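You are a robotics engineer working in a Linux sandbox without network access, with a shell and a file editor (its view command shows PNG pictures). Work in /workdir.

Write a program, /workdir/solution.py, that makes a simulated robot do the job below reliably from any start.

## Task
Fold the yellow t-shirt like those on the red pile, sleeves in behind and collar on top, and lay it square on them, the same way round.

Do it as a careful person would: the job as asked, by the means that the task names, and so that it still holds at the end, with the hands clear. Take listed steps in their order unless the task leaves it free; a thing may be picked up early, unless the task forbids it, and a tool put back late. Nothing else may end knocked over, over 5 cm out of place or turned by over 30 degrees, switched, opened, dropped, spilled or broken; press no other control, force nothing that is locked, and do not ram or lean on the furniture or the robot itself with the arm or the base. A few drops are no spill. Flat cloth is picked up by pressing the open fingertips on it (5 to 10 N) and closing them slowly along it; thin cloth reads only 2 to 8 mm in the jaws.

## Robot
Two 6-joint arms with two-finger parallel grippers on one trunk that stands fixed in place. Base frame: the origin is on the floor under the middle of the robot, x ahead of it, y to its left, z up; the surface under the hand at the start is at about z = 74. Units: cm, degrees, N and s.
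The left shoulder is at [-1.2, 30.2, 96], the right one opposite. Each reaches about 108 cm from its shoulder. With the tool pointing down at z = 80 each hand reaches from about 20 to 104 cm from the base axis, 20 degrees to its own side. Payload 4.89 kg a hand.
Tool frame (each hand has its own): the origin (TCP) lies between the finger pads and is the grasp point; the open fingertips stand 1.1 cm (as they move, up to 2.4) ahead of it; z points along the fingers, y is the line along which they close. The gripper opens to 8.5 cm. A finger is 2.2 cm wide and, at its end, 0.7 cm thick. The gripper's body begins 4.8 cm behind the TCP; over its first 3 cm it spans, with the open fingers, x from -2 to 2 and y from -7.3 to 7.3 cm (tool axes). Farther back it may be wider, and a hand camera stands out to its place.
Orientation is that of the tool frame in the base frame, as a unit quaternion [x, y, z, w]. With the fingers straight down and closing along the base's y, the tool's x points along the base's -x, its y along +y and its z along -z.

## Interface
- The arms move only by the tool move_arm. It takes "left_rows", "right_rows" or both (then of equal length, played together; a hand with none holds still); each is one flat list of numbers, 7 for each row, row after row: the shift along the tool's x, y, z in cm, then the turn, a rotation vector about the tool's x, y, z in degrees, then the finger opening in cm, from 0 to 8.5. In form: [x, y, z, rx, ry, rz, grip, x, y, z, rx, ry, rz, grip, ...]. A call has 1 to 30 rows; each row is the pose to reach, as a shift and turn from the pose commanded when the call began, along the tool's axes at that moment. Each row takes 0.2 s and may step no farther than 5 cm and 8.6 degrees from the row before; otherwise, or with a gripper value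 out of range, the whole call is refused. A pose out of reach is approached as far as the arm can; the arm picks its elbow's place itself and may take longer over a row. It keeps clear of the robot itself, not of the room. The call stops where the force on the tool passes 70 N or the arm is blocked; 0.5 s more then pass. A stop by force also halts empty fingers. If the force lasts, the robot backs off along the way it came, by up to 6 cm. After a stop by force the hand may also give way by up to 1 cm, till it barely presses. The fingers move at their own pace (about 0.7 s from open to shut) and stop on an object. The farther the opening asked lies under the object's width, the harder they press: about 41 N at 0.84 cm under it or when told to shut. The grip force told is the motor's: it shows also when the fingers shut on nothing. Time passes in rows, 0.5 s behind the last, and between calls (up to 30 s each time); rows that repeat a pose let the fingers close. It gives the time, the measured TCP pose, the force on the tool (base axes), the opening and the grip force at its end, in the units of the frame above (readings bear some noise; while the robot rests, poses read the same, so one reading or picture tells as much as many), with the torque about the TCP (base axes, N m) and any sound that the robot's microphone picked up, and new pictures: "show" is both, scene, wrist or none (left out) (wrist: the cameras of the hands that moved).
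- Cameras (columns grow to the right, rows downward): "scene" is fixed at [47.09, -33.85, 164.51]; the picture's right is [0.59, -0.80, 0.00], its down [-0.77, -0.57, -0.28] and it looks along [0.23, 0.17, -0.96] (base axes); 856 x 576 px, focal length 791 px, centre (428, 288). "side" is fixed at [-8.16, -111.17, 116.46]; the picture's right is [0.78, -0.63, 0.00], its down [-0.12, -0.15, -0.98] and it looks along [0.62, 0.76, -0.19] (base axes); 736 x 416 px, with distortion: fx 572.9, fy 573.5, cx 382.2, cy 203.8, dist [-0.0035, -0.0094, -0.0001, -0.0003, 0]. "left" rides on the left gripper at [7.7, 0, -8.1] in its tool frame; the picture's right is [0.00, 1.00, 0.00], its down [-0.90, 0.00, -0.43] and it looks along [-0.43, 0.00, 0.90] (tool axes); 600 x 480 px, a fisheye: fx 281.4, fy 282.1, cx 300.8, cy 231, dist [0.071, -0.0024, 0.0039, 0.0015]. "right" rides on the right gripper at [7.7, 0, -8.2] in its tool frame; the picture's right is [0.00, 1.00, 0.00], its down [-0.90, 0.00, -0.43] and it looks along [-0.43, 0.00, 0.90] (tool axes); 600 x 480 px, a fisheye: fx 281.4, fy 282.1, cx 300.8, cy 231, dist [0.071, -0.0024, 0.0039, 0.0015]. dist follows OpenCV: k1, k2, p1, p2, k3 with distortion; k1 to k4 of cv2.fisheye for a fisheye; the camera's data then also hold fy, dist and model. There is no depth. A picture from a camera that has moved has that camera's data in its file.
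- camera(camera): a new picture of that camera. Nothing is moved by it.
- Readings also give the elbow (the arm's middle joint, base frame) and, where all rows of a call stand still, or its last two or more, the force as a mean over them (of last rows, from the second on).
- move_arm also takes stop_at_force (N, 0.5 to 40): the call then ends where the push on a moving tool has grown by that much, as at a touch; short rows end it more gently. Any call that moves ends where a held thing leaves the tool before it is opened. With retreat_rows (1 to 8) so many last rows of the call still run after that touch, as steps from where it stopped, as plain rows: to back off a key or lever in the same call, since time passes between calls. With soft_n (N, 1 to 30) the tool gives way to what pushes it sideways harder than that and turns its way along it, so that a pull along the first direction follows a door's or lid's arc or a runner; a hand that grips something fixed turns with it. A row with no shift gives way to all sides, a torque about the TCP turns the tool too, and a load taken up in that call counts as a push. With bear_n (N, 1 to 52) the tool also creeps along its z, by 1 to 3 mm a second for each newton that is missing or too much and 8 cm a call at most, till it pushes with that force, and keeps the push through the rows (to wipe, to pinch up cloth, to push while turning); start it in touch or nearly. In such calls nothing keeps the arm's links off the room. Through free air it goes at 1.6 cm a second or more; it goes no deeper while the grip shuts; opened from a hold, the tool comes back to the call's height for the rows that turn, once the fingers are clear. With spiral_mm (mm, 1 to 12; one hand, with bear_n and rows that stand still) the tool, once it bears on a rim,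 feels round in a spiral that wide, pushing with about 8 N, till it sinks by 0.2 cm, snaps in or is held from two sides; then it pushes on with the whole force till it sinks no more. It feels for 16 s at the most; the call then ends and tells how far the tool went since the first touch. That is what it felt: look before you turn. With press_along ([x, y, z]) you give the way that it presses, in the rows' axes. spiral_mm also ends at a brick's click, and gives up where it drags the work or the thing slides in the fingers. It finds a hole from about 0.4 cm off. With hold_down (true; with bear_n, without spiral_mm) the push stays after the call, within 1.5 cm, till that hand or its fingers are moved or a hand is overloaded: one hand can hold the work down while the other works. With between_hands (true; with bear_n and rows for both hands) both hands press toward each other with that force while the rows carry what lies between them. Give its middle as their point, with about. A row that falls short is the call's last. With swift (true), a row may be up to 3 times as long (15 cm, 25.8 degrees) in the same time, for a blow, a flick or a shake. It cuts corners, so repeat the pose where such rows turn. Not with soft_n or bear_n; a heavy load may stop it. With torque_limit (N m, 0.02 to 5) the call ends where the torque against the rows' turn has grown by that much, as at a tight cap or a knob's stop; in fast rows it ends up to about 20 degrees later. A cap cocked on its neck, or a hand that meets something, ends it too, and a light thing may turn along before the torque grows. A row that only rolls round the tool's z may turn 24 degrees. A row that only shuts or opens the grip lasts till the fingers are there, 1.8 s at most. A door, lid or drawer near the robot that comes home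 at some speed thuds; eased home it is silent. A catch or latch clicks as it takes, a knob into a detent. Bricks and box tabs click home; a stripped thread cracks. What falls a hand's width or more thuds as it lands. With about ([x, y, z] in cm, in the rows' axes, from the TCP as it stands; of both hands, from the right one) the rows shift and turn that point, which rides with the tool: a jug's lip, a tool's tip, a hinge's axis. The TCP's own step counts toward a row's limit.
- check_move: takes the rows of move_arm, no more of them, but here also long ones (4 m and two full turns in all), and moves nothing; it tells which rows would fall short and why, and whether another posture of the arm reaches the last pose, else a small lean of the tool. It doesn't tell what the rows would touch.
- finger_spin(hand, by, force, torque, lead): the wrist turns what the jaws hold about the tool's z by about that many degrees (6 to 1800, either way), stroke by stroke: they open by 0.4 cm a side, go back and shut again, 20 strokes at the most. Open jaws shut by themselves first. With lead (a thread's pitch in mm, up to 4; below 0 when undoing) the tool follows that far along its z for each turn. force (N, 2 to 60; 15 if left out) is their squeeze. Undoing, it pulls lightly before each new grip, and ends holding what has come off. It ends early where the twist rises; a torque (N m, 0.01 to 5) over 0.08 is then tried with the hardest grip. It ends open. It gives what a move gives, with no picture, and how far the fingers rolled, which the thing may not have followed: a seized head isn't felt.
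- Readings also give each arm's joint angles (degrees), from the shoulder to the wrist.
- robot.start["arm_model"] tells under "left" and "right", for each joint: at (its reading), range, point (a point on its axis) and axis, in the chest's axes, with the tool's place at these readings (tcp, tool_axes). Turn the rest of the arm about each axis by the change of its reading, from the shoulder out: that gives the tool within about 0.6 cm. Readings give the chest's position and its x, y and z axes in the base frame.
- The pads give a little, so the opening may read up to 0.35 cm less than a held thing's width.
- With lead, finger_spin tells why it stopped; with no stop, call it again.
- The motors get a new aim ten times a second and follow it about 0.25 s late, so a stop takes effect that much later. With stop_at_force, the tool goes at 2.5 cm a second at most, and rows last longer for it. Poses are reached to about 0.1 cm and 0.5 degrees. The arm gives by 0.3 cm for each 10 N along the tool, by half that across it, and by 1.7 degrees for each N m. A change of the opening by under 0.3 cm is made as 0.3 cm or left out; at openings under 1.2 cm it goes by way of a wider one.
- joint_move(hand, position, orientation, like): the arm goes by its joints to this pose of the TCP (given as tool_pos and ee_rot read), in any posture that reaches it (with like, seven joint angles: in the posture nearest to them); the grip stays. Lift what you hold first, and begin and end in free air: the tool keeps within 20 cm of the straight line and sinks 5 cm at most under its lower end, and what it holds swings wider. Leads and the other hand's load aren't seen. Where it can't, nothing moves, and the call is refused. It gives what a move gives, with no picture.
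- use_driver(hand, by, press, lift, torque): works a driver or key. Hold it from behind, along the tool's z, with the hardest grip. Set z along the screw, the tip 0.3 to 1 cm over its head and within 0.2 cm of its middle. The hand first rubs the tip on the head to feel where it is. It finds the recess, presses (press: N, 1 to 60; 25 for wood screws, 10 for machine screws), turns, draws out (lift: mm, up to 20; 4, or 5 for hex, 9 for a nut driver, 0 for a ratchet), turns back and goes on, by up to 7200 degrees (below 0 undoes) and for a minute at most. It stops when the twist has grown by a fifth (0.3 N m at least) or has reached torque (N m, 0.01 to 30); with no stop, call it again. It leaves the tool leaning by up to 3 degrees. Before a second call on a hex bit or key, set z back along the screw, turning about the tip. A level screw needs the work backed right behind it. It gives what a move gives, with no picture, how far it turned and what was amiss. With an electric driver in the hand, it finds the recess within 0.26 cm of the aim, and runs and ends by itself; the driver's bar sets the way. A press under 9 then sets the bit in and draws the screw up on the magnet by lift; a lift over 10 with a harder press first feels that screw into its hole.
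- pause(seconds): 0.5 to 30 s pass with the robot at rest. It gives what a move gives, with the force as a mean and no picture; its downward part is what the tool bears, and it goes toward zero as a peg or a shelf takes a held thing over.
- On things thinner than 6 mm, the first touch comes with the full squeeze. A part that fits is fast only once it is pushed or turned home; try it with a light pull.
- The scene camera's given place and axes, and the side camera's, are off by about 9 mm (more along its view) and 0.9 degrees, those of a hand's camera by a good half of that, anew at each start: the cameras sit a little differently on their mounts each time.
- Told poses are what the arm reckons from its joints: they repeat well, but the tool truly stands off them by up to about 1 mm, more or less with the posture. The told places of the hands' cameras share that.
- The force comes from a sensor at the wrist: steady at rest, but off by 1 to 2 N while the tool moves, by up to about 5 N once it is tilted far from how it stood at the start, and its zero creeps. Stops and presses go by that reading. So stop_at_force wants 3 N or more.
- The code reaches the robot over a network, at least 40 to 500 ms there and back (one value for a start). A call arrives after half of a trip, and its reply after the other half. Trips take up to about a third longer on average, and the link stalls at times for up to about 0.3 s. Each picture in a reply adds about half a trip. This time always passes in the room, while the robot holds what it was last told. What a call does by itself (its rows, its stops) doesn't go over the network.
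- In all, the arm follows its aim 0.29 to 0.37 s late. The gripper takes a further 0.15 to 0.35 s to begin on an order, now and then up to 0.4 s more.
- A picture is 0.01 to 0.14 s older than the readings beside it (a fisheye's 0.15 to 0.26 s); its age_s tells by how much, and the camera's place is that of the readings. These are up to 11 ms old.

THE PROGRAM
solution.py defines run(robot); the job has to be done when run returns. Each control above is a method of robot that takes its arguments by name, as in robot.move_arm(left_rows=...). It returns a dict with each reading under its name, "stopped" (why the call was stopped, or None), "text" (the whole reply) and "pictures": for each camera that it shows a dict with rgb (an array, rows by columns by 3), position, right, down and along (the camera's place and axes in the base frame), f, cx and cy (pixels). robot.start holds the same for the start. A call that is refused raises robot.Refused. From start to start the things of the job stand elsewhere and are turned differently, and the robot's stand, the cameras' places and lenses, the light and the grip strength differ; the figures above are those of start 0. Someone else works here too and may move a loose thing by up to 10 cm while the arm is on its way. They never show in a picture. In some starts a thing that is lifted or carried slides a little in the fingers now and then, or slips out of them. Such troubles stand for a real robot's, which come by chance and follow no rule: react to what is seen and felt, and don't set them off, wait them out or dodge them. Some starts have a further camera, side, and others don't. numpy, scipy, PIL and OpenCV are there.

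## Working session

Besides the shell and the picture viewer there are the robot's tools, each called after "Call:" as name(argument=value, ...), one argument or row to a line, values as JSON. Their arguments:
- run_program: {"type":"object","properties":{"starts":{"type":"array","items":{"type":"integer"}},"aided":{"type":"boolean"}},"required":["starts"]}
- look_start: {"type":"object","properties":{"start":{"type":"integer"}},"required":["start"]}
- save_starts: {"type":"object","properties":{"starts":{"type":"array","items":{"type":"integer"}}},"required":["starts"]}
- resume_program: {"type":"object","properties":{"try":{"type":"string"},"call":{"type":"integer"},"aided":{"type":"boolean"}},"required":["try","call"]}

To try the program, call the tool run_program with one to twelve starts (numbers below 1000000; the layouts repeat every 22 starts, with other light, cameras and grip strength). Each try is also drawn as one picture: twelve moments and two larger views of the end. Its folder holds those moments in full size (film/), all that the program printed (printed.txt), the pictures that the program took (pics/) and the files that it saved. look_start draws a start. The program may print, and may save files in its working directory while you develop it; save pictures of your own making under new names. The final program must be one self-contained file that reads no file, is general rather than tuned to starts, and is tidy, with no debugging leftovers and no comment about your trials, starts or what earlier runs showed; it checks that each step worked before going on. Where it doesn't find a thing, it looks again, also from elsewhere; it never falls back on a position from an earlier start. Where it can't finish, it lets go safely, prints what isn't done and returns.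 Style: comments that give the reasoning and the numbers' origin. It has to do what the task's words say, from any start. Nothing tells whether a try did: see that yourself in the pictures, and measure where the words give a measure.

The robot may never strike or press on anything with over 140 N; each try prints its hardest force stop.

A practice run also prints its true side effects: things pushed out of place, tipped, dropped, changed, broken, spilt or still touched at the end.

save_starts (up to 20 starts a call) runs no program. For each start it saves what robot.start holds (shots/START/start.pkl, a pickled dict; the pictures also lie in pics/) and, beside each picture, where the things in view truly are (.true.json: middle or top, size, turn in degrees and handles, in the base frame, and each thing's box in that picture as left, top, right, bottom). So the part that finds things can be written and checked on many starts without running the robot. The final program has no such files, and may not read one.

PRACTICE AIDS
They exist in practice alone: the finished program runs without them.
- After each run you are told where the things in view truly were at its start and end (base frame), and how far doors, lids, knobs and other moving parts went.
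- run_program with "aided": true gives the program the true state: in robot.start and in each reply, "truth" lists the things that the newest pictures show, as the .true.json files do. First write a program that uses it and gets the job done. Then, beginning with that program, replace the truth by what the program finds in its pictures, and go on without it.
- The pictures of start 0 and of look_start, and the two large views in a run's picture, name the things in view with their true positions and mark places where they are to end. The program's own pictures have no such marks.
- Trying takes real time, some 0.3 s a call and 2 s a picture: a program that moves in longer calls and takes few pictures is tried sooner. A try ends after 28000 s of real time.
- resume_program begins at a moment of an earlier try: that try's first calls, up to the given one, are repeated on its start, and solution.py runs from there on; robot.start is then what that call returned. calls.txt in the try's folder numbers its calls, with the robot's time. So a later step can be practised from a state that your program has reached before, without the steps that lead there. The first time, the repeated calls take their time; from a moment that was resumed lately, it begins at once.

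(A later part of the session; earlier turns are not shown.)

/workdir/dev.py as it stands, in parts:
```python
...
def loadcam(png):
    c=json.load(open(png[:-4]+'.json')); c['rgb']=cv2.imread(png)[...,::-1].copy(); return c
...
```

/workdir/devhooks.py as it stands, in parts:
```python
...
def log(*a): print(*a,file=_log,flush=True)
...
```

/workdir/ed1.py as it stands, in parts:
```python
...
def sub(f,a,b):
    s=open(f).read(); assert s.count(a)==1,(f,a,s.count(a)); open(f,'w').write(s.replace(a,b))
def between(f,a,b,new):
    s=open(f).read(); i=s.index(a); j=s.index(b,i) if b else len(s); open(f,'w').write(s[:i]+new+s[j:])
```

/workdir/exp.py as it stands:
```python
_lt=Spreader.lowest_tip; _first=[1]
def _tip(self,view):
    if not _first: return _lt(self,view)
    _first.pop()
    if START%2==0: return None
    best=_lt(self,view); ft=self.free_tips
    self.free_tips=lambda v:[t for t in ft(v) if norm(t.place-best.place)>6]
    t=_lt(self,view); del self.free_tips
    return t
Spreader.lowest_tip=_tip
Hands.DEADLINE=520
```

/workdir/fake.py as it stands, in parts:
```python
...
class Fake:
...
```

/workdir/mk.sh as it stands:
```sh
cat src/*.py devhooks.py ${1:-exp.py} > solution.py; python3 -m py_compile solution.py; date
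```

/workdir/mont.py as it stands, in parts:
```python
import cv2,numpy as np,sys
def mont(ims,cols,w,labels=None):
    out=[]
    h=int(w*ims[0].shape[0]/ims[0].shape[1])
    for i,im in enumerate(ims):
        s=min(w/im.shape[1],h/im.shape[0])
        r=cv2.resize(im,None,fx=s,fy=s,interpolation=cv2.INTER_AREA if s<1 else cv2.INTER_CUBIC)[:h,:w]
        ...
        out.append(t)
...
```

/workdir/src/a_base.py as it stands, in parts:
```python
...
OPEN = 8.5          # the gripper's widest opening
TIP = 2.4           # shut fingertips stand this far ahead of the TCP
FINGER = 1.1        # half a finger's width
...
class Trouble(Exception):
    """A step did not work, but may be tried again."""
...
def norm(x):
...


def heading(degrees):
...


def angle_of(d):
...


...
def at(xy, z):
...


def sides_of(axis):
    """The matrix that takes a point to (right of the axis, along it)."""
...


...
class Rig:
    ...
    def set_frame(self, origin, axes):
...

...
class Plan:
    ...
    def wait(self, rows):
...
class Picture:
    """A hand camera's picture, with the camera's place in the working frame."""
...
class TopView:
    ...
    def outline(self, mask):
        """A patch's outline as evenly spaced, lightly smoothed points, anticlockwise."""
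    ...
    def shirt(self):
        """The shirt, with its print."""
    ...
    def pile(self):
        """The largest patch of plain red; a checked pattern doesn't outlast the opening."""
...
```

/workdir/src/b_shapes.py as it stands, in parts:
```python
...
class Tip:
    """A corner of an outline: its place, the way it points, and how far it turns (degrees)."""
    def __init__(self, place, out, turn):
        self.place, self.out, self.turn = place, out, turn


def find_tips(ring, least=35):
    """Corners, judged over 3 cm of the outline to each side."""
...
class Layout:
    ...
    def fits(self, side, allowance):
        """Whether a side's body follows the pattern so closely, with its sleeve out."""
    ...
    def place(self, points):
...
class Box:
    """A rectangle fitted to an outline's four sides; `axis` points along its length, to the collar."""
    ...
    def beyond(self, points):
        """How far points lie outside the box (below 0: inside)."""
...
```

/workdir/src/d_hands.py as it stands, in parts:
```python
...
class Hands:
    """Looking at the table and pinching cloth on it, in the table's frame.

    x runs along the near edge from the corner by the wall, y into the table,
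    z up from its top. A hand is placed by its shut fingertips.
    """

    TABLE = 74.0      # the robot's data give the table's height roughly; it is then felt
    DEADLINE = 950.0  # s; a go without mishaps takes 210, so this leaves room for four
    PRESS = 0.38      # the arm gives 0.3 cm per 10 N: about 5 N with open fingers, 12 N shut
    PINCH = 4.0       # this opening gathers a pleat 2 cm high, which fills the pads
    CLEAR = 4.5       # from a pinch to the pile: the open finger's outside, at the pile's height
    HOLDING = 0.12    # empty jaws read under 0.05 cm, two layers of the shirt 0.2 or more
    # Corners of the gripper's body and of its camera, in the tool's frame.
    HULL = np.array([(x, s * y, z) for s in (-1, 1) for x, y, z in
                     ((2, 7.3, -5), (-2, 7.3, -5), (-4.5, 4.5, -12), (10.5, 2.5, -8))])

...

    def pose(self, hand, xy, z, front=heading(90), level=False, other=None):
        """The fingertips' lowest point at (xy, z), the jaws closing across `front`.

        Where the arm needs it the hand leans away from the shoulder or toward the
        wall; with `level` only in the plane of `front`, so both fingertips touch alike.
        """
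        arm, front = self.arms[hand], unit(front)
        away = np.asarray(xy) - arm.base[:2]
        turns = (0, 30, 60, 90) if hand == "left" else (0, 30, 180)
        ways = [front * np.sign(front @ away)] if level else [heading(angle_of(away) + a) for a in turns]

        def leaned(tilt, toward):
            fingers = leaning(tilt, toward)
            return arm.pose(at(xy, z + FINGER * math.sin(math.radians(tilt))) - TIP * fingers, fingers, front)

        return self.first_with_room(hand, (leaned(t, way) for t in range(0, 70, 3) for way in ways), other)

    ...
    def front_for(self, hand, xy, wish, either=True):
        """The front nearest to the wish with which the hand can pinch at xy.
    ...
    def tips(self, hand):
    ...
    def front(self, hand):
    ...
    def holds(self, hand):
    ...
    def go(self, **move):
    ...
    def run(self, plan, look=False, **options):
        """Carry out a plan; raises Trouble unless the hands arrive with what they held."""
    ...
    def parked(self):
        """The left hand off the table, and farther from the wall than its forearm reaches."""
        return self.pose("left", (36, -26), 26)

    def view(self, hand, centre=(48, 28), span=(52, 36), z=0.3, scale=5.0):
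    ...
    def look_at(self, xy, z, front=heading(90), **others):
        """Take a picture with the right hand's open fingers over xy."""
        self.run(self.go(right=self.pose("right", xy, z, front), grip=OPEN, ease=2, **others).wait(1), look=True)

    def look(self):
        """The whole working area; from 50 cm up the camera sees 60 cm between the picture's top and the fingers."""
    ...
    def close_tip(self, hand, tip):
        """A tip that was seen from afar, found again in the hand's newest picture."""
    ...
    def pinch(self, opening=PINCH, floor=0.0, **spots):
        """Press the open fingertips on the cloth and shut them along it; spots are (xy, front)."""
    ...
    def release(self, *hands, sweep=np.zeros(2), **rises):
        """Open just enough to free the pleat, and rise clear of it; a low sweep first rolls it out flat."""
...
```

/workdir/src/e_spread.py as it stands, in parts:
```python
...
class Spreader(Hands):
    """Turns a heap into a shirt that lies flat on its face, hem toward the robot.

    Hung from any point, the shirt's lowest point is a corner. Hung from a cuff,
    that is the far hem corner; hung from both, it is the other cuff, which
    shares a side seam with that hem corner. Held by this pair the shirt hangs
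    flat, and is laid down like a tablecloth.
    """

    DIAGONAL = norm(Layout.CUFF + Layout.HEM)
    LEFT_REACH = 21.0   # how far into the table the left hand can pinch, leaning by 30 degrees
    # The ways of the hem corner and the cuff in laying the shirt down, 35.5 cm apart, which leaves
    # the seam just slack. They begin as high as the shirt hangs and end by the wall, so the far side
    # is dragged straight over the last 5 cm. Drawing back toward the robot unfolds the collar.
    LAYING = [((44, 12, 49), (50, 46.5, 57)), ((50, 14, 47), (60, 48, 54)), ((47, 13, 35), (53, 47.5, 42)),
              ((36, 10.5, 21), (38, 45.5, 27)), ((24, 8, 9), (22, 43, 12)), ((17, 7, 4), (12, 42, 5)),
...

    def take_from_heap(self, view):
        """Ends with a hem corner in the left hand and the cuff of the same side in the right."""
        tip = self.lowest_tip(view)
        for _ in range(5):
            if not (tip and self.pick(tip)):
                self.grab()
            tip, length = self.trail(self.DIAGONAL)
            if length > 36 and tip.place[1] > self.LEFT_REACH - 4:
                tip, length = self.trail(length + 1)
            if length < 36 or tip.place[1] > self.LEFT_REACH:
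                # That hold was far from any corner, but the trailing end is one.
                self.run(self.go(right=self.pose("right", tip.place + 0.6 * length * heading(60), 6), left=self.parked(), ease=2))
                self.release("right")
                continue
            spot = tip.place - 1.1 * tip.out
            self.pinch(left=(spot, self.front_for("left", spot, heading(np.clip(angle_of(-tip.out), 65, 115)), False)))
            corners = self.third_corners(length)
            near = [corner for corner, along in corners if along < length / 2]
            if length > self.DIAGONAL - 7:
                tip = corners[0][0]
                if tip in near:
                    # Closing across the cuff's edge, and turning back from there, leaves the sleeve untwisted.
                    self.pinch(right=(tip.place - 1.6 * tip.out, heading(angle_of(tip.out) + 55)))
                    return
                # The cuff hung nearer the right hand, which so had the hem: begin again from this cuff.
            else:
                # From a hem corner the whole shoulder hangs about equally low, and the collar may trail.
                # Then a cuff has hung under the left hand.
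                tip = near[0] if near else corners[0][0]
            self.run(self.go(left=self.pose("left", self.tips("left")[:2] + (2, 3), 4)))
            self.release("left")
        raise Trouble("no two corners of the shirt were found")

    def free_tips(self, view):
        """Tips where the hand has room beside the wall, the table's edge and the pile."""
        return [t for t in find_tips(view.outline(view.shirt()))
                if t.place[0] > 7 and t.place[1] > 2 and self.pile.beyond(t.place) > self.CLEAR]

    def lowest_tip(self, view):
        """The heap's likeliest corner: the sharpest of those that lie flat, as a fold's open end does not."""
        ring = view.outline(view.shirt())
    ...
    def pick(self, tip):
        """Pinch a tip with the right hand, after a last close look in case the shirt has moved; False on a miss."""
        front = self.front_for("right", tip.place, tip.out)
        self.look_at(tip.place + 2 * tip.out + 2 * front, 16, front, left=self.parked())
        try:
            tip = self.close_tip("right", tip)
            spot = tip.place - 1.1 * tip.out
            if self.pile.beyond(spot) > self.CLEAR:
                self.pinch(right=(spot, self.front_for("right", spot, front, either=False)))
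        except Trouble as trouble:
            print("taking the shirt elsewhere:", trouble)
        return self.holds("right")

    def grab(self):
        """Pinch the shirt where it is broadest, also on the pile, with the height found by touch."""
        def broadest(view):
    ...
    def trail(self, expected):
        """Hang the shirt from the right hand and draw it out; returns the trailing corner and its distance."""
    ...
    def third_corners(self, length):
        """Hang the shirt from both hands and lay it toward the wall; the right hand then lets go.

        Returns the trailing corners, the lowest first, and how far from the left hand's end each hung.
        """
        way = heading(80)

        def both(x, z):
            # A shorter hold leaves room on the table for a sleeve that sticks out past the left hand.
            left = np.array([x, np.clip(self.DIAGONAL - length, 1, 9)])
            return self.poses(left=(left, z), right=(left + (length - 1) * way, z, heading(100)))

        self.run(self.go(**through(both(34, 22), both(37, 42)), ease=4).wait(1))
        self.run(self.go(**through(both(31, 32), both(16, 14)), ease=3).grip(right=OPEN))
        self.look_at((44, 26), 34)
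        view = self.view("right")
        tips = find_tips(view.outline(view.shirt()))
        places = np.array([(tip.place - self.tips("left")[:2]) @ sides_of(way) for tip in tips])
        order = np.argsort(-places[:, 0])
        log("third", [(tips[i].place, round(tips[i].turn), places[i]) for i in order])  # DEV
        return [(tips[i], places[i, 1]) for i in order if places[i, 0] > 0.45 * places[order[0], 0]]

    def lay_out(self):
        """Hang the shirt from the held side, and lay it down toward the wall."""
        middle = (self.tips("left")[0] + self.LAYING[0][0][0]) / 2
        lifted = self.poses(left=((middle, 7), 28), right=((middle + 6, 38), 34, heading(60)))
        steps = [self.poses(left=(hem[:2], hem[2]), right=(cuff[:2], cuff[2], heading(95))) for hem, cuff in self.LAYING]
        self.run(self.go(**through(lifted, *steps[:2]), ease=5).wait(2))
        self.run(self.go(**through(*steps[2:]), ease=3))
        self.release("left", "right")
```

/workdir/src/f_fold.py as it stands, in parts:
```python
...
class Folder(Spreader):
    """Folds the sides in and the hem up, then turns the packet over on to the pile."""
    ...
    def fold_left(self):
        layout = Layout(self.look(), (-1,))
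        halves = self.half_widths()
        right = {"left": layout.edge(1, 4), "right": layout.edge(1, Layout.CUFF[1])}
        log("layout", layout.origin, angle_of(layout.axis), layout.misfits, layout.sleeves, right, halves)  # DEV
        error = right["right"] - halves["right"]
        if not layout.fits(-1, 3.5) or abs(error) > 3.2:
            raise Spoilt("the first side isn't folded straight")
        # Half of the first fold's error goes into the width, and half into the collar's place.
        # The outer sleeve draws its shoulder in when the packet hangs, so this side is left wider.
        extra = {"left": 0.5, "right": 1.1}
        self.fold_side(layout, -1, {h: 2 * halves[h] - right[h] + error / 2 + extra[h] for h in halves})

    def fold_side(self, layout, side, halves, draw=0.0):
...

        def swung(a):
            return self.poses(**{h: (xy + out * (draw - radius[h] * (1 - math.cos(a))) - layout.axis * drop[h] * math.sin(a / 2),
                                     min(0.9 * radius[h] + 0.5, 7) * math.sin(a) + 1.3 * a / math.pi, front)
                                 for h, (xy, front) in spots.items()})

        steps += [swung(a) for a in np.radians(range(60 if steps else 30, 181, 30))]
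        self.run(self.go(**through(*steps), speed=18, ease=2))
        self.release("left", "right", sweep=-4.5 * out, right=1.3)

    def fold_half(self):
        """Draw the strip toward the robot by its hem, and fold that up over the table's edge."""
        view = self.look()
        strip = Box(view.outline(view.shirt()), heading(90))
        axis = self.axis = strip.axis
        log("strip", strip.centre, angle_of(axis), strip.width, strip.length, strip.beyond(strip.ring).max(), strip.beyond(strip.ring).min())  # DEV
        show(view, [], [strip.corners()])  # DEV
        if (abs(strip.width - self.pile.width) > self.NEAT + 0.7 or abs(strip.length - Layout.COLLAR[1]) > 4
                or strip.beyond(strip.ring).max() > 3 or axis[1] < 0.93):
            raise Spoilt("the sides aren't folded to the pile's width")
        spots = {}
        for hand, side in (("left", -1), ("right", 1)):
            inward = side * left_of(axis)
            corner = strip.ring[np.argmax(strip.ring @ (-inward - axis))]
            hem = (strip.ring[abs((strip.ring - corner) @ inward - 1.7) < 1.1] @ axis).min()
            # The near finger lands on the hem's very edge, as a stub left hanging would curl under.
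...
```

```bash
cd /workdir && cat dev.py ed1.py t15.py t16.py; cat fake.py | head -80
```

```text
import glob,os,json,pickle,numpy as np,cv2
def source(): return ''.join(open(f).read() for f in sorted(glob.glob('/workdir/src/*.py')))
exec(compile(source(),'main','exec'),globals())
def shot(i): return pickle.load(open(f'/workdir/shots/{i}/start.pkl','rb'))
def loadcam(png):
    c=json.load(open(png[:-4]+'.json')); c['rgb']=cv2.imread(png)[...,::-1].copy(); return c
def save(f,rgb): cv2.imwrite(f,np.ascontiguousarray(rgb[...,::-1]))
from mont import mont
def things(i):
    ts={}
    for f in glob.glob(f'/workdir/shots/{i%22}/pics/*.true.json'):
        t=json.load(open(f)); t=t if isinstance(t,list) else t['things']
        for x in t:
            if x['name'] not in ts or x['centre'][2]>ts[x['name']]['centre'][2]: ts[x['name']]=x
    return ts
np.set_printoptions(precision=2,suppress=True,linewidth=200)
def runview(run,pic,low=(-4,-8),high=(100,62),z=0.3,scale=10):
    fr=np.load(f'/workdir/runs/{run}/frame.npz')
    if pic is None: f=sorted(glob.glob(f'/workdir/runs/{run}/pics/*_right.png'))[-1]
    else: f=f'/workdir/runs/{run}/pics/{pic}.png'
    return TopView(Picture(loadcam(f),fr['o'],fr['f']),low,high,z,scale)
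def draw(v,marks=(),lines=(),g=5):
    im=v.rgb.copy()
    for x in range(-10,110,g):
        for y in range(-10,70,g): cv2.circle(im,tuple(v.cells((x,y)).astype(int)),2 if x%10==0 and y%10==0 else 1,(255,255,255),-1)
    for m in marks: cv2.circle(im,tuple(v.cells(m).astype(int)),3,(255,0,255),1)
    for l in lines: cv2.polylines(im,[v.cells(l).astype(np.int32)],True,(0,0,255),1,cv2.LINE_AA)
    im=np.ascontiguousarray(im[::-1,:,::-1])
    for x in range(0,110,10):
        cv2.putText(im,str(x),(int(v.cells((x,0))[0])-6,im.shape[0]-3),0,0.35,(255,255,0),1)
        cv2.putText(im,str(x),(2,im.shape[0]-int(v.cells((0,x))[1])+3),0,0.35,(255,255,0),1)
    return im
log=print
def checked(*a): pass
def show(*a,**k): pass
def note(rig,s,p): print('  ',round(rig.now['time_s'],1),*[np.r_[rig.tcp(h)+TIP*rig.axes(h)[:,2],rig.axes(h)[:,2],rig.pose(h)[6]] for h in rig.arms])
import re
def sub(f,a,b):
    s=open(f).read(); assert s.count(a)==1,(f,a,s.count(a)); open(f,'w').write(s.replace(a,b))
def between(f,a,b,new):
    s=open(f).read(); i=s.index(a); j=s.index(b,i) if b else len(s); open(f,'w').write(s[:i]+new+s[j:])
from fake import *
import time
r=Fake(1); f=Folder(r); r.rig=f.rig
z=pickle.load(open('runs/042_start67/state.pkl','rb')); f.rig.set_frame(z['o'],z['f']); f.pile_top=z['top']
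f.pile=Box.__new__(Box); f.pile.__dict__.update(z['pile'])
def pic(run,n): f.rig.picture=lambda h: Picture(loadcam(f'runs/{run}/pics/{n:03d}_right.png'),z['o'],z['f'])
R='042_start67'
pic(R,45); t=time.process_time(); f.fold_right(); print('cpu',time.process_time()-t)
pic(R,51); f.fold_left()
pic(R,56); f.fold_half()
pic(R,66); f.measure_pile=lambda xy:None; f.stack()
pic(R,76); t=time.process_time()
try: f.inspect()
except Spoilt as e: print(e)
print('cpu',time.process_time()-t)
print(f.lowest_tip(f.look())); f.feel=lambda xy,z:print('feel',xy,z) or 5.; f.grab()
pic('045_start67',82); f.inspect()
from fake import *
r=Fake(1); f=Folder(r); r.rig=f.rig
z=pickle.load(open('runs/042_start67/state.pkl','rb')); f.rig.set_frame(z['o'],z['f']); f.pile_top=z['top']
f.pile=Box.__new__(Box); f.pile.__dict__.update(z['pile'])
R='042_start67'
cur={'left':30,'right':37}
f.rig.picture=lambda h: Picture(loadcam(f'runs/{R}/pics/{cur[h]:03d}_{h}.png'),z['o'],z['f'])
f.lowest_tip=lambda v:Tip(np.array([21,16.]),heading(180),90)
def pick(t): f.pinch(right=(t.place,heading(150))); return True
f.pick=pick
f.look(); f.take_from_heap(None)
print('short'); tr=f.trail; n=[0]
def trail(e):
    t,l=tr(e); n[0]+=1
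    if n[0]==1: t.place=t.place+(0,12); return t,44
    if n[0]==2: return t,45
    if n[0]==3: t.place=t.place+(15,22); return t,28
    return t,l
f.trail=trail; f.release('left','right'); f.look(); f.take_from_heap(None)
"""kinematic dry run: replays rows, no pictures"""
from dev import *
class Fake:
    Refused=RuntimeError
    def __init__(s,i=0):
        s.start=shot(i); s.now={k:v for k,v in s.start.items()}; s.t=0; s.rig=None
    def move_arm(s,**a):
        now=dict(s.now); n=0
        for h in('left','right'):
            if h+'_rows' in a:
                rows=np.array(a[h+'_rows']).reshape(-1,7); n=len(rows); assert n<=30
                p=np.array(now[h+'_tool_pos']); R=Rotation.from_quat(now[h+'_ee_rot'])
                P=p+R.apply(rows[:,:3]); Q=R*Rotation.from_rotvec(rows[:,3:6],degrees=True)
                if s.rig:
                    rg=s.rig; sp=min(rg.arms[h].spare((x-rg.origin)@rg.frame,q.as_matrix()[:,2]@rg.frame) for x,q in zip(P,Q))
                    if sp<0.5: print('   !! reach',h,round(sp,1))
                now[h+'_tool_pos']=list(P[-1]); now[h+'_ee_rot']=list(Q[-1].as_quat()); now[h+'_grip_width']=max(rows[-1,6],0.3)
        s.t+=n*0.2+0.7; now['time_s']=s.t; now['stopped']=None; s.now=now; return now
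```

```bash
cd /workdir && cp -r src old/src_048 && cat > e.py <<'EOF'
from ed1 import sub, between
H='src/d_hands.py'; S='src/e_spread.py'; F='src/f_fold.py'
sub(H,'DEADLINE = 950.0  # s; a go without mishaps takes 210, so this leaves room for four','DEADLINE = 1400.0  # s; the job takes 210, and each fresh go from a heap about 300 more')
sub(H,'def pose(self, hand, xy, z, front=heading(90), level=False, other=None):','def pose(self, hand, xy, z, front=heading(90), level=False, other=None, aim=False):')
sub(H,'''        wall; with `level` only in the plane of `front`, so both fingertips touch alike.
''','''        wall; with `level` only in the plane of `front`, so both fingertips touch alike,
        and with `aim` about the table's point, so the camera keeps it in view.
''')
sub(H,'''            return arm.pose(at(xy, z + FINGER * math.sin(math.radians(tilt))) - TIP * fingers, fingers, front)
''','''            tips = at(xy, 0) - z * fingers if aim else at(xy, z + FINGER * math.sin(math.radians(tilt)))
            return arm.pose(tips - TIP * fingers, fingers, front)
''')
sub(H,'''self.run(self.go(right=self.pose("right", xy, z, front), grip=OPEN''','''self.run(self.go(right=self.pose("right", xy, z, front, aim=True), grip=OPEN''')
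sub(H,'''        """The left hand off the table, and farther from the wall than its forearm reaches."""
        return self.pose("left", (36, -26), 26)''','''        """The left hand clear of the right arm's way, and farther from the wall than its forearm reaches."""
        return self.pose("left", (36, -34), 26)''')
between(S,'    def take_from_heap','    def free_tips','''    def take_from_heap(self, view):
        """Ends with a hem corner in the left hand and the cuff of the same side in the right."""
        tip = self.lowest_tip(view)
        for _ in range(6):
            if not (tip and self.pick(tip)):
                self.grab()
            tip, length = self.trail(self.DIAGONAL)
            if length > 36 and tip.place[1] > self.LEFT_REACH - 4:
                tip, length = self.trail(length + 1)
            if length < 36 or tip.place[1] > self.LEFT_REACH:
                # That hold was far from any corner, but the trailing end is one.
                self.put_down("right", tip.place + 0.6 * length * heading(60), left=self.parked())
                continue
            self.pinch_left(tip)
            near, far = self.third_corners(length)
            # A cuff or a hem corner hangs 17 to 21 cm low; the collar's points hang less low, and are blunter.
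            low = near and near.depth > 15
            if low and far and norm(near.place - far.place) > 29:
                # Only the hem's corners lie so far apart (32 cm), so both hands had cuffs.
                tip = Tip(np.array([11.0, 6.0]), heading(215), 90)
                self.put_down("left", tip.place - 1.1 * tip.out)
                if self.pick(tip):
                    return self.swing_round(near)
                tip = None
            elif low and length > 46 and not (far and far.turn > near.turn + 8):
                # Closing across the cuff's edge, and turning back from there, leaves the sleeve untwisted.
                return self.pinch(right=(near.place - 1.6 * near.out, heading(angle_of(near.out) + 55)))
            else:
                # The right hand had a hem corner or the collar: begin again from the likeliest cuff.
                tip = max(filter(None, (near, far)), key=lambda t: t.turn, default=None)
                self.put_down("left", self.tips("left")[:2] + (2, 3))
        raise Trouble("no two corners of the shirt were found")

    def put_down(self, hand, xy, **others):
        self.run(self.go(**{hand: self.pose(hand, xy, 3.5)}, **others, ease=2))
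        self.release(hand)

    def pinch_left(self, tip):
        spot = tip.place - 1.1 * tip.out
        self.pinch(left=(spot, self.front_for("left", spot, heading(np.clip(angle_of(-tip.out), 65, 115)), False)))

    def swing_round(self, hem):
        """Carry the held cuff beyond its hem corner, with the seam slack, and take that corner with the left hand."""
        lifted = self.pose("right", self.tips("right")[:2], 14, self.front("right"))
        self.run(self.go(right=[lifted, self.pose("right", hem.place + (2, 27), 14)], ease=2)
                 .go(left=self.pose("left", hem.place - (1, 5), 20), grip=OPEN, ease=2).wait(1), look=True)
        self.pinch_left(self.close_tip("left", hem))

''')
sub(S,'''        try:
            tip = self.close_tip("right", tip)
            spot = tip.place - 1.1 * tip.out
            if self.pile.beyond(spot) > self.CLEAR:
                self.pinch(right=(spot, self.front_for("right", spot, front, either=False)))
        except Trouble as trouble:
            print("taking the shirt elsewhere:", trouble)
        return self.holds("right")
''','''        try:
            tip = self.close_tip("right", tip)
            spot = tip.place - 1.1 * tip.out
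            if self.pile.beyond(spot) > self.CLEAR:
                self.pinch(right=(spot, self.front_for("right", spot, front, either=False)))
                return True
        except Trouble as trouble:
            print("taking the shirt elsewhere:", trouble)
        return False
''')
sub(S,'''        Returns the trailing corners, the lowest first, and how far from the left hand's end each hung.
''','''        Returns the lowest corners of the left hand's half and of the right hand's, where there are any.
''')
between(S,'''        tips = find_tips(view.outline(view.shirt()))
        places = np.array([(tip.place''','    def lay_out','''        halves = [], []
        for tip in find_tips(view.outline(view.shirt())):
            tip.depth, along = (tip.place - self.tips("left")[:2]) @ sides_of(way)
            if tip.depth > 9:   # the rest is cloth that hung from the hands
                halves[int(along > length / 2)].append(tip)
        log("third", [(t.place, round(t.turn), (t.place - self.tips("left")[:2]) @ sides_of(way)) for half in halves for t in half])  # DEV
        return [max(half, key=lambda t: t.depth, default=None) for half in halves]

''')
sub(S,'''    Hung from any point, the shirt's lowest point is a corner. Hung from a cuff,
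    that is the far hem corner; hung from both, it is the other cuff, which
    shares a side seam with that hem corner. Held by this pair the shirt hangs
    flat, and is laid down like a tablecloth.
''','''    Hung from any point, the shirt's lowest point is a corner. Hung from a cuff,
    that is the far hem corner or the other cuff; hung from both, the lowest
    corner on the left hand's side shares a side seam with what that hand holds.
    Held by this pair the shirt hangs flat, and is laid down like a tablecloth.
''')
sub('src/b_shapes.py','''        self.place, self.out, self.turn = place, out, turn
''','''        self.place, self.out, self.turn = place, out, turn
        self.depth = 0.0   # how far under the hands it hung, where that is known
''')
sub(F,'if not layout.fits(-1, 3.5) or abs(error) > 3.2:','if not layout.fits(-1, 1.8) or abs(error) > 3.2:')
sub(F,'self.release("left", "right", sweep=-4.5 * out, right=1.3)','self.release("left", "right", sweep=-3.5 * out, left=3.0, right=1.2)')
sub(F,'if (abs(strip.width - self.pile.width) > self.NEAT + 0.7 or','if (abs(strip.width - self.pile.width) > self.NEAT or')
EOF
python3 e.py && cat > t17.py <<'EOF'
from fake import *
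for R in ('042_start67','048_start102'):
  for i in (1,14):
    r=Fake(i); f=Folder(r); r.rig=f.rig
    z=pickle.load(open(f'runs/{R}/state.pkl','rb')); f.rig.set_frame(z['o'],z['f']); f.pile_top=z['top']
    print(R,f.rig.right.base,f.pose('right',(35,26),50),f.pose('right',(35,26),50,aim=True))
r=Fake(1); f=Folder(r); r.rig=f.rig
R='048_start101'
z=pickle.load(open(f'runs/{R}/state.pkl','rb')); f.rig.set_frame(z['o'],z['f']); f.pile_top=z['top']
f.pile=Box.__new__(Box); f.pile.__dict__.update(z['pile'])
print(open(f'runs/{R}/calls.txt').read()[:2600]); print(sorted(os.listdir(f'runs/{R}/pics'))[:60:2])
EOF
python3 t17.py
```

```text
042_start67 [ 84.24 -22.71  21.98] [ 35.    26.    52.4   -0.     0.    -1.   -34.16] [ 35.    26.    52.4   -0.     0.    -1.   -34.16]
042_start67 [ 84.22 -22.69  21.99] [ 35.    26.    52.4   -0.     0.    -1.   -34.15] [ 35.    26.    52.4   -0.     0.    -1.   -34.15]
048_start102 [ 90.14 -26.64  22.  ] [ 35.36  25.66  52.58  -0.15   0.14  -0.98 -36.27] [ 38.96  22.22  52.11  -0.08   0.07  -0.99 -35.22]
048_start102 [ 90.12 -26.62  22.01] [ 35.36  25.66  52.58  -0.15   0.14  -0.98 -36.26] [ 38.96  22.22  52.11  -0.08   0.07  -0.99 -35.21]
1 2.5 s move_arm
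2 5.5 s move_arm
3 8.8 s move_arm
4 11.8 s move_arm
5 13.4 s move_arm
6 17.3 s move_arm
7 23.8 s move_arm
8 28.5 s move_arm
9 31.3 s move_arm
10 33.0 s move_arm
11 35.2 s move_arm
12 37.8 s move_arm
13 40.1 s move_arm
14 44.0 s move_arm
15 47.4 s move_arm
16 49.9 s move_arm
17 52.9 s move_arm
18 55.4 s move_arm
19 58.4 s move_arm
20 63.6 s move_arm
21 69.7 s move_arm
22 75.4 s move_arm
23 83.0 s move_arm
24 87.6 s move_arm
25 92.6 s move_arm
26 96.9 s move_arm
27 101.5 s move_arm
28 104.8 s move_arm
29 106.7 s move_arm
30 109.2 s move_arm
31 113.1 s move_arm
32 121.5 s move_arm
33 127.4 s move_arm
34 133.0 s move_arm
35 142.2 s move_arm
36 146.3 s move_arm
37 150.6 s move_arm
38 153.9 s move_arm
39 155.9 s move_arm
40 158.5 s move_arm
41 161.9 s move_arm
42 170.3 s move_arm
43 176.2 s move_arm
44 181.9 s move_arm
45 188.7 s move_arm
46 192.8 s move_arm
47 197.4 s move_arm
48 200.7 s move_arm
49 202.6 s move_arm
50 205.1 s move_arm
51 209.8 s move_arm
52 218.3 s move_arm
53 224.4 s move_arm
54 230.1 s move_arm
55 237.6 s move_arm
56 239.0 s move_arm
57 244.0 s move_arm
58 252.9 s move_arm
59 257.0 s move_arm
60 261.5 s move_arm
61 264.8 s move_arm
62 266.8 s move_arm
63 269.2 s move_arm
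64 272.8 s move_arm
65 281.2 s move_arm
66 287.1 s move_arm
67 292.8 s move_arm
68 300.3 s move_arm
69 301.5 s move_arm
70 306.6 s move_arm
71 310.8 s move_arm
72 314.4 s move_arm
73 317.2 s move_arm
74 320.5 s move_arm
75 323.4 s move_arm
76 325.9 s move_arm
77 329.5 s move_arm
78 335.4 s move_arm
79 341.8 s move_arm
80 347.4 s move_arm
81 355.0 s move_arm
82 356.3 s move_arm
83 361.4 s move_arm
84 370.4 s move_arm
85 374.5 s move_arm
86 380.3 s move_arm
87 383.5 s move_arm
88 385.5 s move_arm
89 387.9 s move_arm
90 391.8 s move_arm
91 400.1 s move_arm
92 406.1 s move_arm
93 411.8 s move_arm
94 419.2 s move_arm
95 420.5 s move_arm
96 425.6 s move_arm
97 430.7 s move_arm
98 434.8 s move_arm
99 439.1 s move_arm
100 442.3 s move_arm
101 444.3 s move_arm
102 446.8 s move_arm
103 450.3 s move_arm
104 458.6 s move_arm
105 464.6 s move_arm
106 470.3 s move_arm
107 477.8 s move_arm
108 479.0 s move_arm
109 484.3 s move_arm
110 489.6 s move_arm
111 493.9 s move_arm
112 498.3 s move_arm
113 501.6 s move_arm
114 503.6 s move_arm
115 506.1 s move_arm
116 509.5 s move_arm
117 517.9 s move_arm
118 525.0 s move_arm
119 526.7 s move_arm
120 532.4 s move_arm
121 539.9 s move_arm
122 541.1 s move_arm
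123 546.6 s move_arm
124 551.6 s move_arm
125 555.8 s move_arm
126 560.3 s move_arm
127 563.5 s move_arm
128 569.6 s move_arm
129 576.0 s move_arm
130 581.3 s move_arm
131 583
['000_left.json', '000_right.json', '000_scene.json', '000_side.json', '001_right.json', '008_right.json', '010_right.json', '016_right.json', '017_right.json', '019_right.json', '020_left.json', '020_right.json', '022_right.json', '023_right.json', '025_right.json', '026_right.json', '028_left.json', '028_right.json', '033_left.json', '033_right.json', '037_left.json', '037_right.json', '043_right.json', '047_left.json', '047_right.json', '051_left.json', '051_right.json', '058_right.json', '061_left.json', '061_right.json']
```

```bash
cd /workdir && cat > t17.py <<'EOF'
from fake import *
import sys
def setup(R):
    r=Fake(1); f=Folder(r); r.rig=f.rig
    z=pickle.load(open(f'runs/{R}/state.pkl','rb')); f.rig.set_frame(z['o'],z['f']); f.pile_top=z['top']
    f.pile=Box.__new__(Box); f.pile.__dict__.update(z['pile']); return f,z
def thirds(R,z):
    out=[]
    for p in sorted(glob.glob(f'runs/{R}/pics/*_right.png')):
        c=json.load(open(p[:-4]+'.json')); q=(np.array(c['position'])-z['o'])@z['f']
        if norm(q-(44,18.3,44.5))<1.5: out.append(p)
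    return out
if __name__=='__main__':
  import dev
  for R in ['042_start49','042_start50','042_start67','042_start70']+['048_start10%d'%i for i in range(4)]:
    f,z=setup(R); L=[];last=0
    for l in open(f'runs/{R}/log.txt'):
        if l.startswith('trail'): last=float(l.split()[-1])
        if l.startswith('third'): L.append(last)
    P=thirds(R,z); print(R,len(P),len(L))
    dev.note=lambda *a:None; dev.log=lambda *a:None
    for p,length in zip(P,L):
        f.rig.picture=lambda h: Picture(loadcam(p),z['o'],z['f'])
        near,far=f.third_corners(length)
        low=near and near.depth>15
        k='CC' if low and far and norm(near.place-far.place)>29 else 'HC' if low and length>46 and not (far and far.turn>near.turn+8) else 'again'
        print('  ',p[-13:],round(length,1),k,*[t and (t.place.round(),round(t.depth),round(t.turn)) for t in (near,far)])
EOF
python3 t17.py | sed 's/array//g'
```

```text
042_start49 1 1
   035_right.png 54.7 HC (([39., 14.]), 20, 77) (([35., 37.]), 13, 54)
042_start50 1 1
   036_right.png 54.5 HC (([36., 14.]), 18, 72) (([35., 38.]), 12, 55)
042_start67 1 1
   037_right.png 53.7 HC (([38., 12.]), 20, 74) (([35., 36.]), 13, 52)
042_start70 1 1
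   036_right.png 54.4 HC (([37., 12.]), 19, 76) (([35., 36.]), 13, 56)
048_start100 5 5
   054_right.png 38.3 again None (([33., 31.]), 13, 45)
   085_right.png 41.4 CC (([36., 13.]), 20, 56) (([44., 44.]), 21, 77)
   101_right.png 49.6 again (([30., 12.]), 13, 42) None
   133_right.png 48.4 again (([29., 16.]), 11, 56) (([38., 39.]), 16, 77)
   147_right.png 53.3 HC (([40., 14.]), 21, 77) (([38., 38.]), 15, 54)
048_start101 8 8
   043_right.png 39.7 again (([33., 20.]), 14, 60) None
   058_right.png 45.3 CC (([36., 15.]), 18, 73) (([39., 48.]), 16, 75)
   071_right.png 46.8 again None (([34., 32.]), 13, 78)
   089_right.png 47.4 CC (([36., 16.]), 18, 56) (([38., 49.]), 15, 74)
   121_right.png 45.4 again (([30., 24.]), 11, 57) None
   136_right.png 46.1 CC (([38., 17.]), 21, 88) (([35., 51.]), 11, 77)
   152_right.png 47.8 again (([29., 12.]), 12, 44) (([35., 36.]), 13, 77)
   168_right.png 52.4 HC (([37., 13.]), 19, 69) (([35., 36.]), 12, 51)
048_start102 5 5
   052_right.png 50.9 HC (([36., 16.]), 17, 72) (([36., 40.]), 14, 48)
   121_right.png 44.8 again (([34., 21.]), 16, 48) (([38., 45.]), 15, 71)
   137_right.png 45.9 again (([34., 15.]), 16, 77) (([35., 33.]), 14, 65)
   152_right.png 44.5 again None (([34., 31.]), 14, 76)
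   167_right.png 47.3 CC (([38., 16.]), 21, 73) (([40., 49.]), 16, 69)
048_start103 6 6
   043_right.png 38.9 again (([29., 16.]), 11, 56) None
   062_right.png 44.1 CC (([35., 17.]), 18, 62) (([37., 49.]), 14, 76)
   079_right.png 41.5 again (([28., 11.]), 11, 63) (([38., 44.]), 15, 85)
   096_right.png 47.6 HC (([36., 19.]), 18, 74) (([33., 43.]), 10, 51)
   109_right.png 47.7 HC (([37., 19.]), 19, 73) (([35., 42.]), 13, 47)
   129_right.png 51.0 again (([35., 17.]), 17, 53) (([39., 42.]), 16, 80)
```

```bash
cd /workdir && cat > t18.py <<'EOF'
from t17 import *
R='048_start101'; f,z=setup(R)
cur={'left':'051','right':'058'}
f.rig.picture=lambda h: Picture(loadcam(f'runs/{R}/pics/{cur[h]}_{h}.png'),z['o'],z['f'])
f.lowest_tip=lambda v:Tip(np.array([21,16.]),heading(180),90)
f.close_tip=lambda h,t:t
f.look(); f.take_from_heap(None); f.lay_out()
EOF
python3 t18.py | cut -c1-150 | tail -32; python3 t15.py | grep -v '^  ' | cut -c1-200 | tail; sed -i 's/Hands.DEADLINE=520/Hands.DEADLINE=480/' exp.py; sh mk.sh
```

```text
   3.1 [ 36.   -34.    26.    -0.    -0.    -1.    -2.23] [ 35.    26.    50.     0.     0.    -1.   -33.75]
follow [425.83 419.44] [-0.75 -0.5 ]
   6.6 [ 36.   -34.    26.    -0.    -0.    -1.    -2.23] [17.   16.   16.    0.    0.   -1.   40.39]
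   9.3 [ 36.   -34.    26.    -0.    -0.    -1.    -2.23] [22.1  16.   -0.38  0.    0.   -1.   42.99]
   14.8 [ 36.   -34.    26.    -0.    -0.    -1.    -2.23] [24.    3.5  63.16 -0.28  0.13 -0.95  6.7 ]
   20.1 [30.    5.5  24.11  0.01  0.1  -0.99 -5.37] [ 53.41  54.44  15.     0.     0.    -1.   -12.39]
trail [36.3 15.3] [-0.43 -0.9 ] 76.18658696141264 45.26820402498727
   23.4 [ 36.77  16.3    0.07   0.17   0.37  -0.91 -26.54] [ 53.41  54.44  15.     0.     0.    -1.   -12.39]
   27.1 [37.    9.   42.55  0.07  0.5  -0.87  0.5 ] [44.69 52.6  42.34 -0.14  0.27 -0.95 -8.83]
   30.2 [ 16.     9.    14.23  -0.12   0.17  -0.98 -13.36] [ 23.69  52.6   14.34  -0.19   0.24  -0.95 -21.47]
   33.1 [ 16.     9.    14.23  -0.12   0.17  -0.98 -13.36] [ 44.    26.    34.    -0.    -0.    -1.   -26.96]
third [(array([35.78, 15.01]), 73, array([18.44,  9.35])), (array([38.89, 47.63]), 75, array([15.84, 42.02]))]
   34.6 [ 11.9    6.63   3.84  -0.29   0.12  -0.95 -14.55] [ 44.    26.    34.    -0.    -0.    -1.   -26.96]
   36.3 [ 11.9    6.63  12.18  -0.29   0.12  -0.95 -16.4 ] [ 44.    26.    34.    -0.    -0.    -1.   -26.96]
   40.8 [ 36.   -34.    26.    -0.    -0.    -1.    -2.23] [ 7.72  3.71 16.   -0.   -0.   -1.   64.15]
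   43.5 [ 36.   -34.    26.    -0.    -0.    -1.    -2.23] [11.9   6.63 -0.38 -0.   -0.   -1.   67.54]
   51.7 [34.78 10.01 20.23  0.02  0.21 -0.98 -2.12] [ 37.78  42.01  14.    -0.    -0.    -1.   -25.72]
   54.8 [35.18 15.93  0.07 -0.17  0.37 -0.91 24.2 ] [ 37.78  42.01  14.    -0.    -0.    -1.   -25.72]
   59.9 [50.   14.   47.85  0.2   0.75 -0.63 16.59] [60.   48.   54.28 -0.08  0.25 -0.97 -3.33]
   64.8 [ 12.5    6.     2.78  -0.26  -0.03  -0.97 -11.78] [  5.2   41.     3.    -0.35   0.29  -0.89 -41.39]
   66.5 [ 12.5    6.    11.07  -0.26  -0.03  -0.97 -11.28] [  5.2   41.    11.55  -0.39   0.32  -0.87 -48.65]
final [-1.54 -0.72 -0.35  2.12] -2.246546301818995 1.8024864942345928 2.6094929560789666 3.5
final [-1.54 -0.72 -0.35  2.12] -2.2 1.8 {'its size': 2.2, 'its edges': 2.1, 'its place': 2.3, 'a part that sticks out': 1.3, 'its corners': 4.1, 'creases': 29.9, 'a hidden front': 22.6, 'its collar':
the shirt is on the pile, but not neat, for its size and its corners and creases and a hidden front and its collar
cpu 0.19485243100000016
follow [52.4  27.94] [ 0.  -0.5]
None
follow [52.4  27.94] [ 0.  -0.5]
feel [78.4 16.8] 5.800038410524474
final [-1.65 -0.18  1.44 -0.02] -1.8104524496281869 1.444783382890808 -2.8520879641236405 2.5
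final [-1.65 -0.18  1.44 -0.02] -1.8 1.4 {'its size': 1.8, 'its edges': 1.7, 'its place': 2.0, 'a part that sticks out': 0.7, 'its corners': 2.3, 'creases': 0.9, 'a hidden front': 5.7, 'its collar': 2
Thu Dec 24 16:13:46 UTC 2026
```

Call:
run_program(
  starts=[104,105,106,107],
  aided=true,
)

```text
start 104: the program ran to its end; ended at 444 s after 96 calls; force stops 0; side effects: none; picture: runs/049_start104/film.png
truly, at the start (base frame, cm): yellow t-shirt middle [79.9, -38.7, 76.6], its own corners (two of the hem, then the upper outer ends) [[74.1, -37.3, 74.6], [79.0, -35.1, 74.2], [78.7, -42.0, 74.1], [88.4, -26.9, 74.7]], the middle of its top edge [85.4, -38.0, 74.2], 20% lying open; folded red t-shirt middle [49.9, -71.3, 77.1], turned -107.0 degrees; folded red t-shirt middle [50.6, -72.3, 75.0], turned -110.0 degrees
truly, at the end (base frame, cm): yellow t-shirt middle [48.4, -70.6, 80.0], its own corners (two of the hem, then the upper outer ends) [[60.3, -70.9, 78.3], [57.8, -76.0, 78.8], [49.7, -67.5, 80.2], [47.7, -72.3, 81.5]], the middle of its top edge [58.8, -76.0, 79.9], 24% lying open; folded red t-shirt middle [49.8, -71.3, 77.1], turned -107.0 degrees; folded red t-shirt middle [50.6, -72.3, 75.0], turned -110.0 degrees; checked napkin middle [72.6, -99.1, 75.5], its own corners [[73.4, -94.4, 74.1], [81.9, -95.2, 74.1], [82.6, -106.0, 74.1], [59.1, -98.8, 74.1]], 33% lying open
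trying again: the shirt slipped from the left hand
final [-0.5 -0.7 -0.1 -0.1] -1.2 -0.2 {'its size': 1.2, 'its edges': 0.7, 'its place': 1.8, 'a part that sticks out': 1.8, 'its corners': 2.5, 'creases': 0.8, 'a hidden front': 3.9, 'its collar': 1.5}
Not done: the yellow shirt doesn't lie neatly folded on the pile, as the shirt is on the pile, but not neat, for a part that sticks out

start 105: the program ran to its end; ended at 660 s after 157 calls; force stops 0; side effects: none; picture: runs/049_start105/film.png
truly, at the start (base frame, cm): yellow t-shirt middle [74.4, -40.6, 76.6], its own corners (two of the hem, then the upper outer ends) [[69.2, -37.8, 74.6], [74.5, -36.9, 74.2], [72.4, -43.5, 74.1], [85.8, -31.5, 74.7]], the middle of its top edge [79.9, -41.4, 74.2], 20% lying open; folded red t-shirt middle [43.7, -70.4, 77.1], turned -116.0 degrees; folded red t-shirt middle [44.8, -71.2, 75.0], turned -119.0 degrees
truly, at the end (base frame, cm): yellow t-shirt middle [82.1, -39.6, 74.6], its own corners (two of the hem, then the upper outer ends) [[77.2, -10.4, 74.2], [55.9, -31.7, 74.2], [71.6, -65.4, 75.0], [107.6, -30.9, 76.5]], the middle of its top edge [91.8, -52.0, 75.0], 84% lying open; table caddy leaflet middle [104.6, -73.4, 87.3], turned -135.0 degrees
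trying again: the shirt slipped from the left hand
Not done: the yellow shirt doesn't lie neatly folded on the pile, as too much time has gone

start 106: the program ran to its end; ended at 435 s after 100 calls; force stops 0; side effects: none; picture: runs/049_start106/film.png
truly, at the start (base frame, cm): yellow t-shirt middle [74.4, -37.1, 76.6], its own corners (two of the hem, then the upper outer ends) [[69.3, -34.0, 74.6], [74.6, -33.4, 74.2], [72.3, -39.9, 74.1], [86.1, -28.4, 74.7]], the middle of its top edge [79.8, -38.1, 74.2], 20% lying open; folded red t-shirt middle [45.4, -68.5, 77.1], turned -134.0 degrees; folded red t-shirt middle [45.5, -69.7, 75.0], turned -136.0 degrees
truly, at the end (base frame, cm): yellow t-shirt middle [44.1, -67.2, 79.9], its own corners (two of the hem, then the upper outer ends) [[55.3, -69.5, 78.3], [50.1, -77.9, 79.4], [47.6, -65.3, 80.3], [41.3, -70.7, 79.5]], the middle of its top edge [51.6, -75.2, 82.0], 24% lying open; folded red t-shirt middle [45.4, -68.5, 77.1], turned -134.0 degrees; folded red t-shirt middle [45.5, -69.7, 75.0], turned -136.0 degrees
trying again: the shirt slipped from the left hand
final [-0.1 -0.5  1.  -0.4] -0.6 0.6 {'its size': 0.6, 'its edges': 1.0, 'its place': 2.2, 'a part that sticks out': 1.2, 'its corners': 2.9, 'creases': 1.2, 'a hidden front': 4.8, 'its collar': 1.0}
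The yellow shirt lies folded on the pile.

start 107: the program ran to its end; ended at 301 s after 84 calls; force stops 0; side effects: tee is still touched; picture: runs/049_start107/film.png
truly, at the start (base frame, cm): yellow t-shirt middle [89.0, -34.2, 76.6], its own corners (two of the hem, then the upper outer ends) [[84.4, -30.4, 74.6], [89.8, -30.6, 74.2], [86.5, -36.6, 74.1], [101.8, -27.3, 74.7]], the middle of its top edge [94.2, -36.0, 74.2], 20% lying open; folded red t-shirt middle [57.7, -75.5, 77.1], turned -122.0 degrees; folded red t-shirt middle [58.8, -76.4, 75.0], turned -125.0 degrees
truly, at the end (base frame, cm): yellow t-shirt middle [90.9, -33.9, 74.8], its own corners (two of the hem, then the upper outer ends) [[84.9, -10.0, 74.2], [72.6, -28.0, 74.2], [79.6, -51.4, 74.7], [113.0, -29.0, 76.8]], the middle of its top edge [101.5, -47.3, 74.2], 66% lying open; table caddy leaflet middle [111.7, -73.4, 87.3], turned -135.0 degrees
trying again: stopped in row 23 (right hand): the arm was blocked; the commanded pose is now the measured one
trying again: stopped in row 3 (right hand): the arm was blocked; the commanded pose is now the measured one
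trying again: an arm fell short of its aim
trying again: stopped in row 3 (right hand): the arm was blocked; the commanded pose is now the measured one
trying again: an arm fell short of its aim
trying again: an arm fell short of its aim
trying again: stopped in row 17 (right hand): the arm was blocked; the commanded pose is now the measured one
trying again: an arm fell short of its aim
trying again: an arm fell short of its aim
trying again: an arm fell short of its aim
trying again: stopped in row 3 (right hand): the arm was blocked; the commanded pose is now the measured one
trying again: stopped in row 17 (right hand): the arm was blocked; the commanded pose is now the measured one
trying again: an arm fell short of its aim
trying again: an arm fell short of its aim
trying again: an arm fell short of its aim
trying again: an arm fell short of its aim
trying again: stopped in row 3 (right hand): the arm was blocked; the commanded pose is now the measured one
trying again: an arm fell short of its aim
trying again: an arm fell short of its aim
trying again: stopped in row 17 (right hand): the arm was blocked; the commanded pose is now the measured one
Not done: the yellow shirt doesn't lie neatly folded on the pile, as too many steps went wrong
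```

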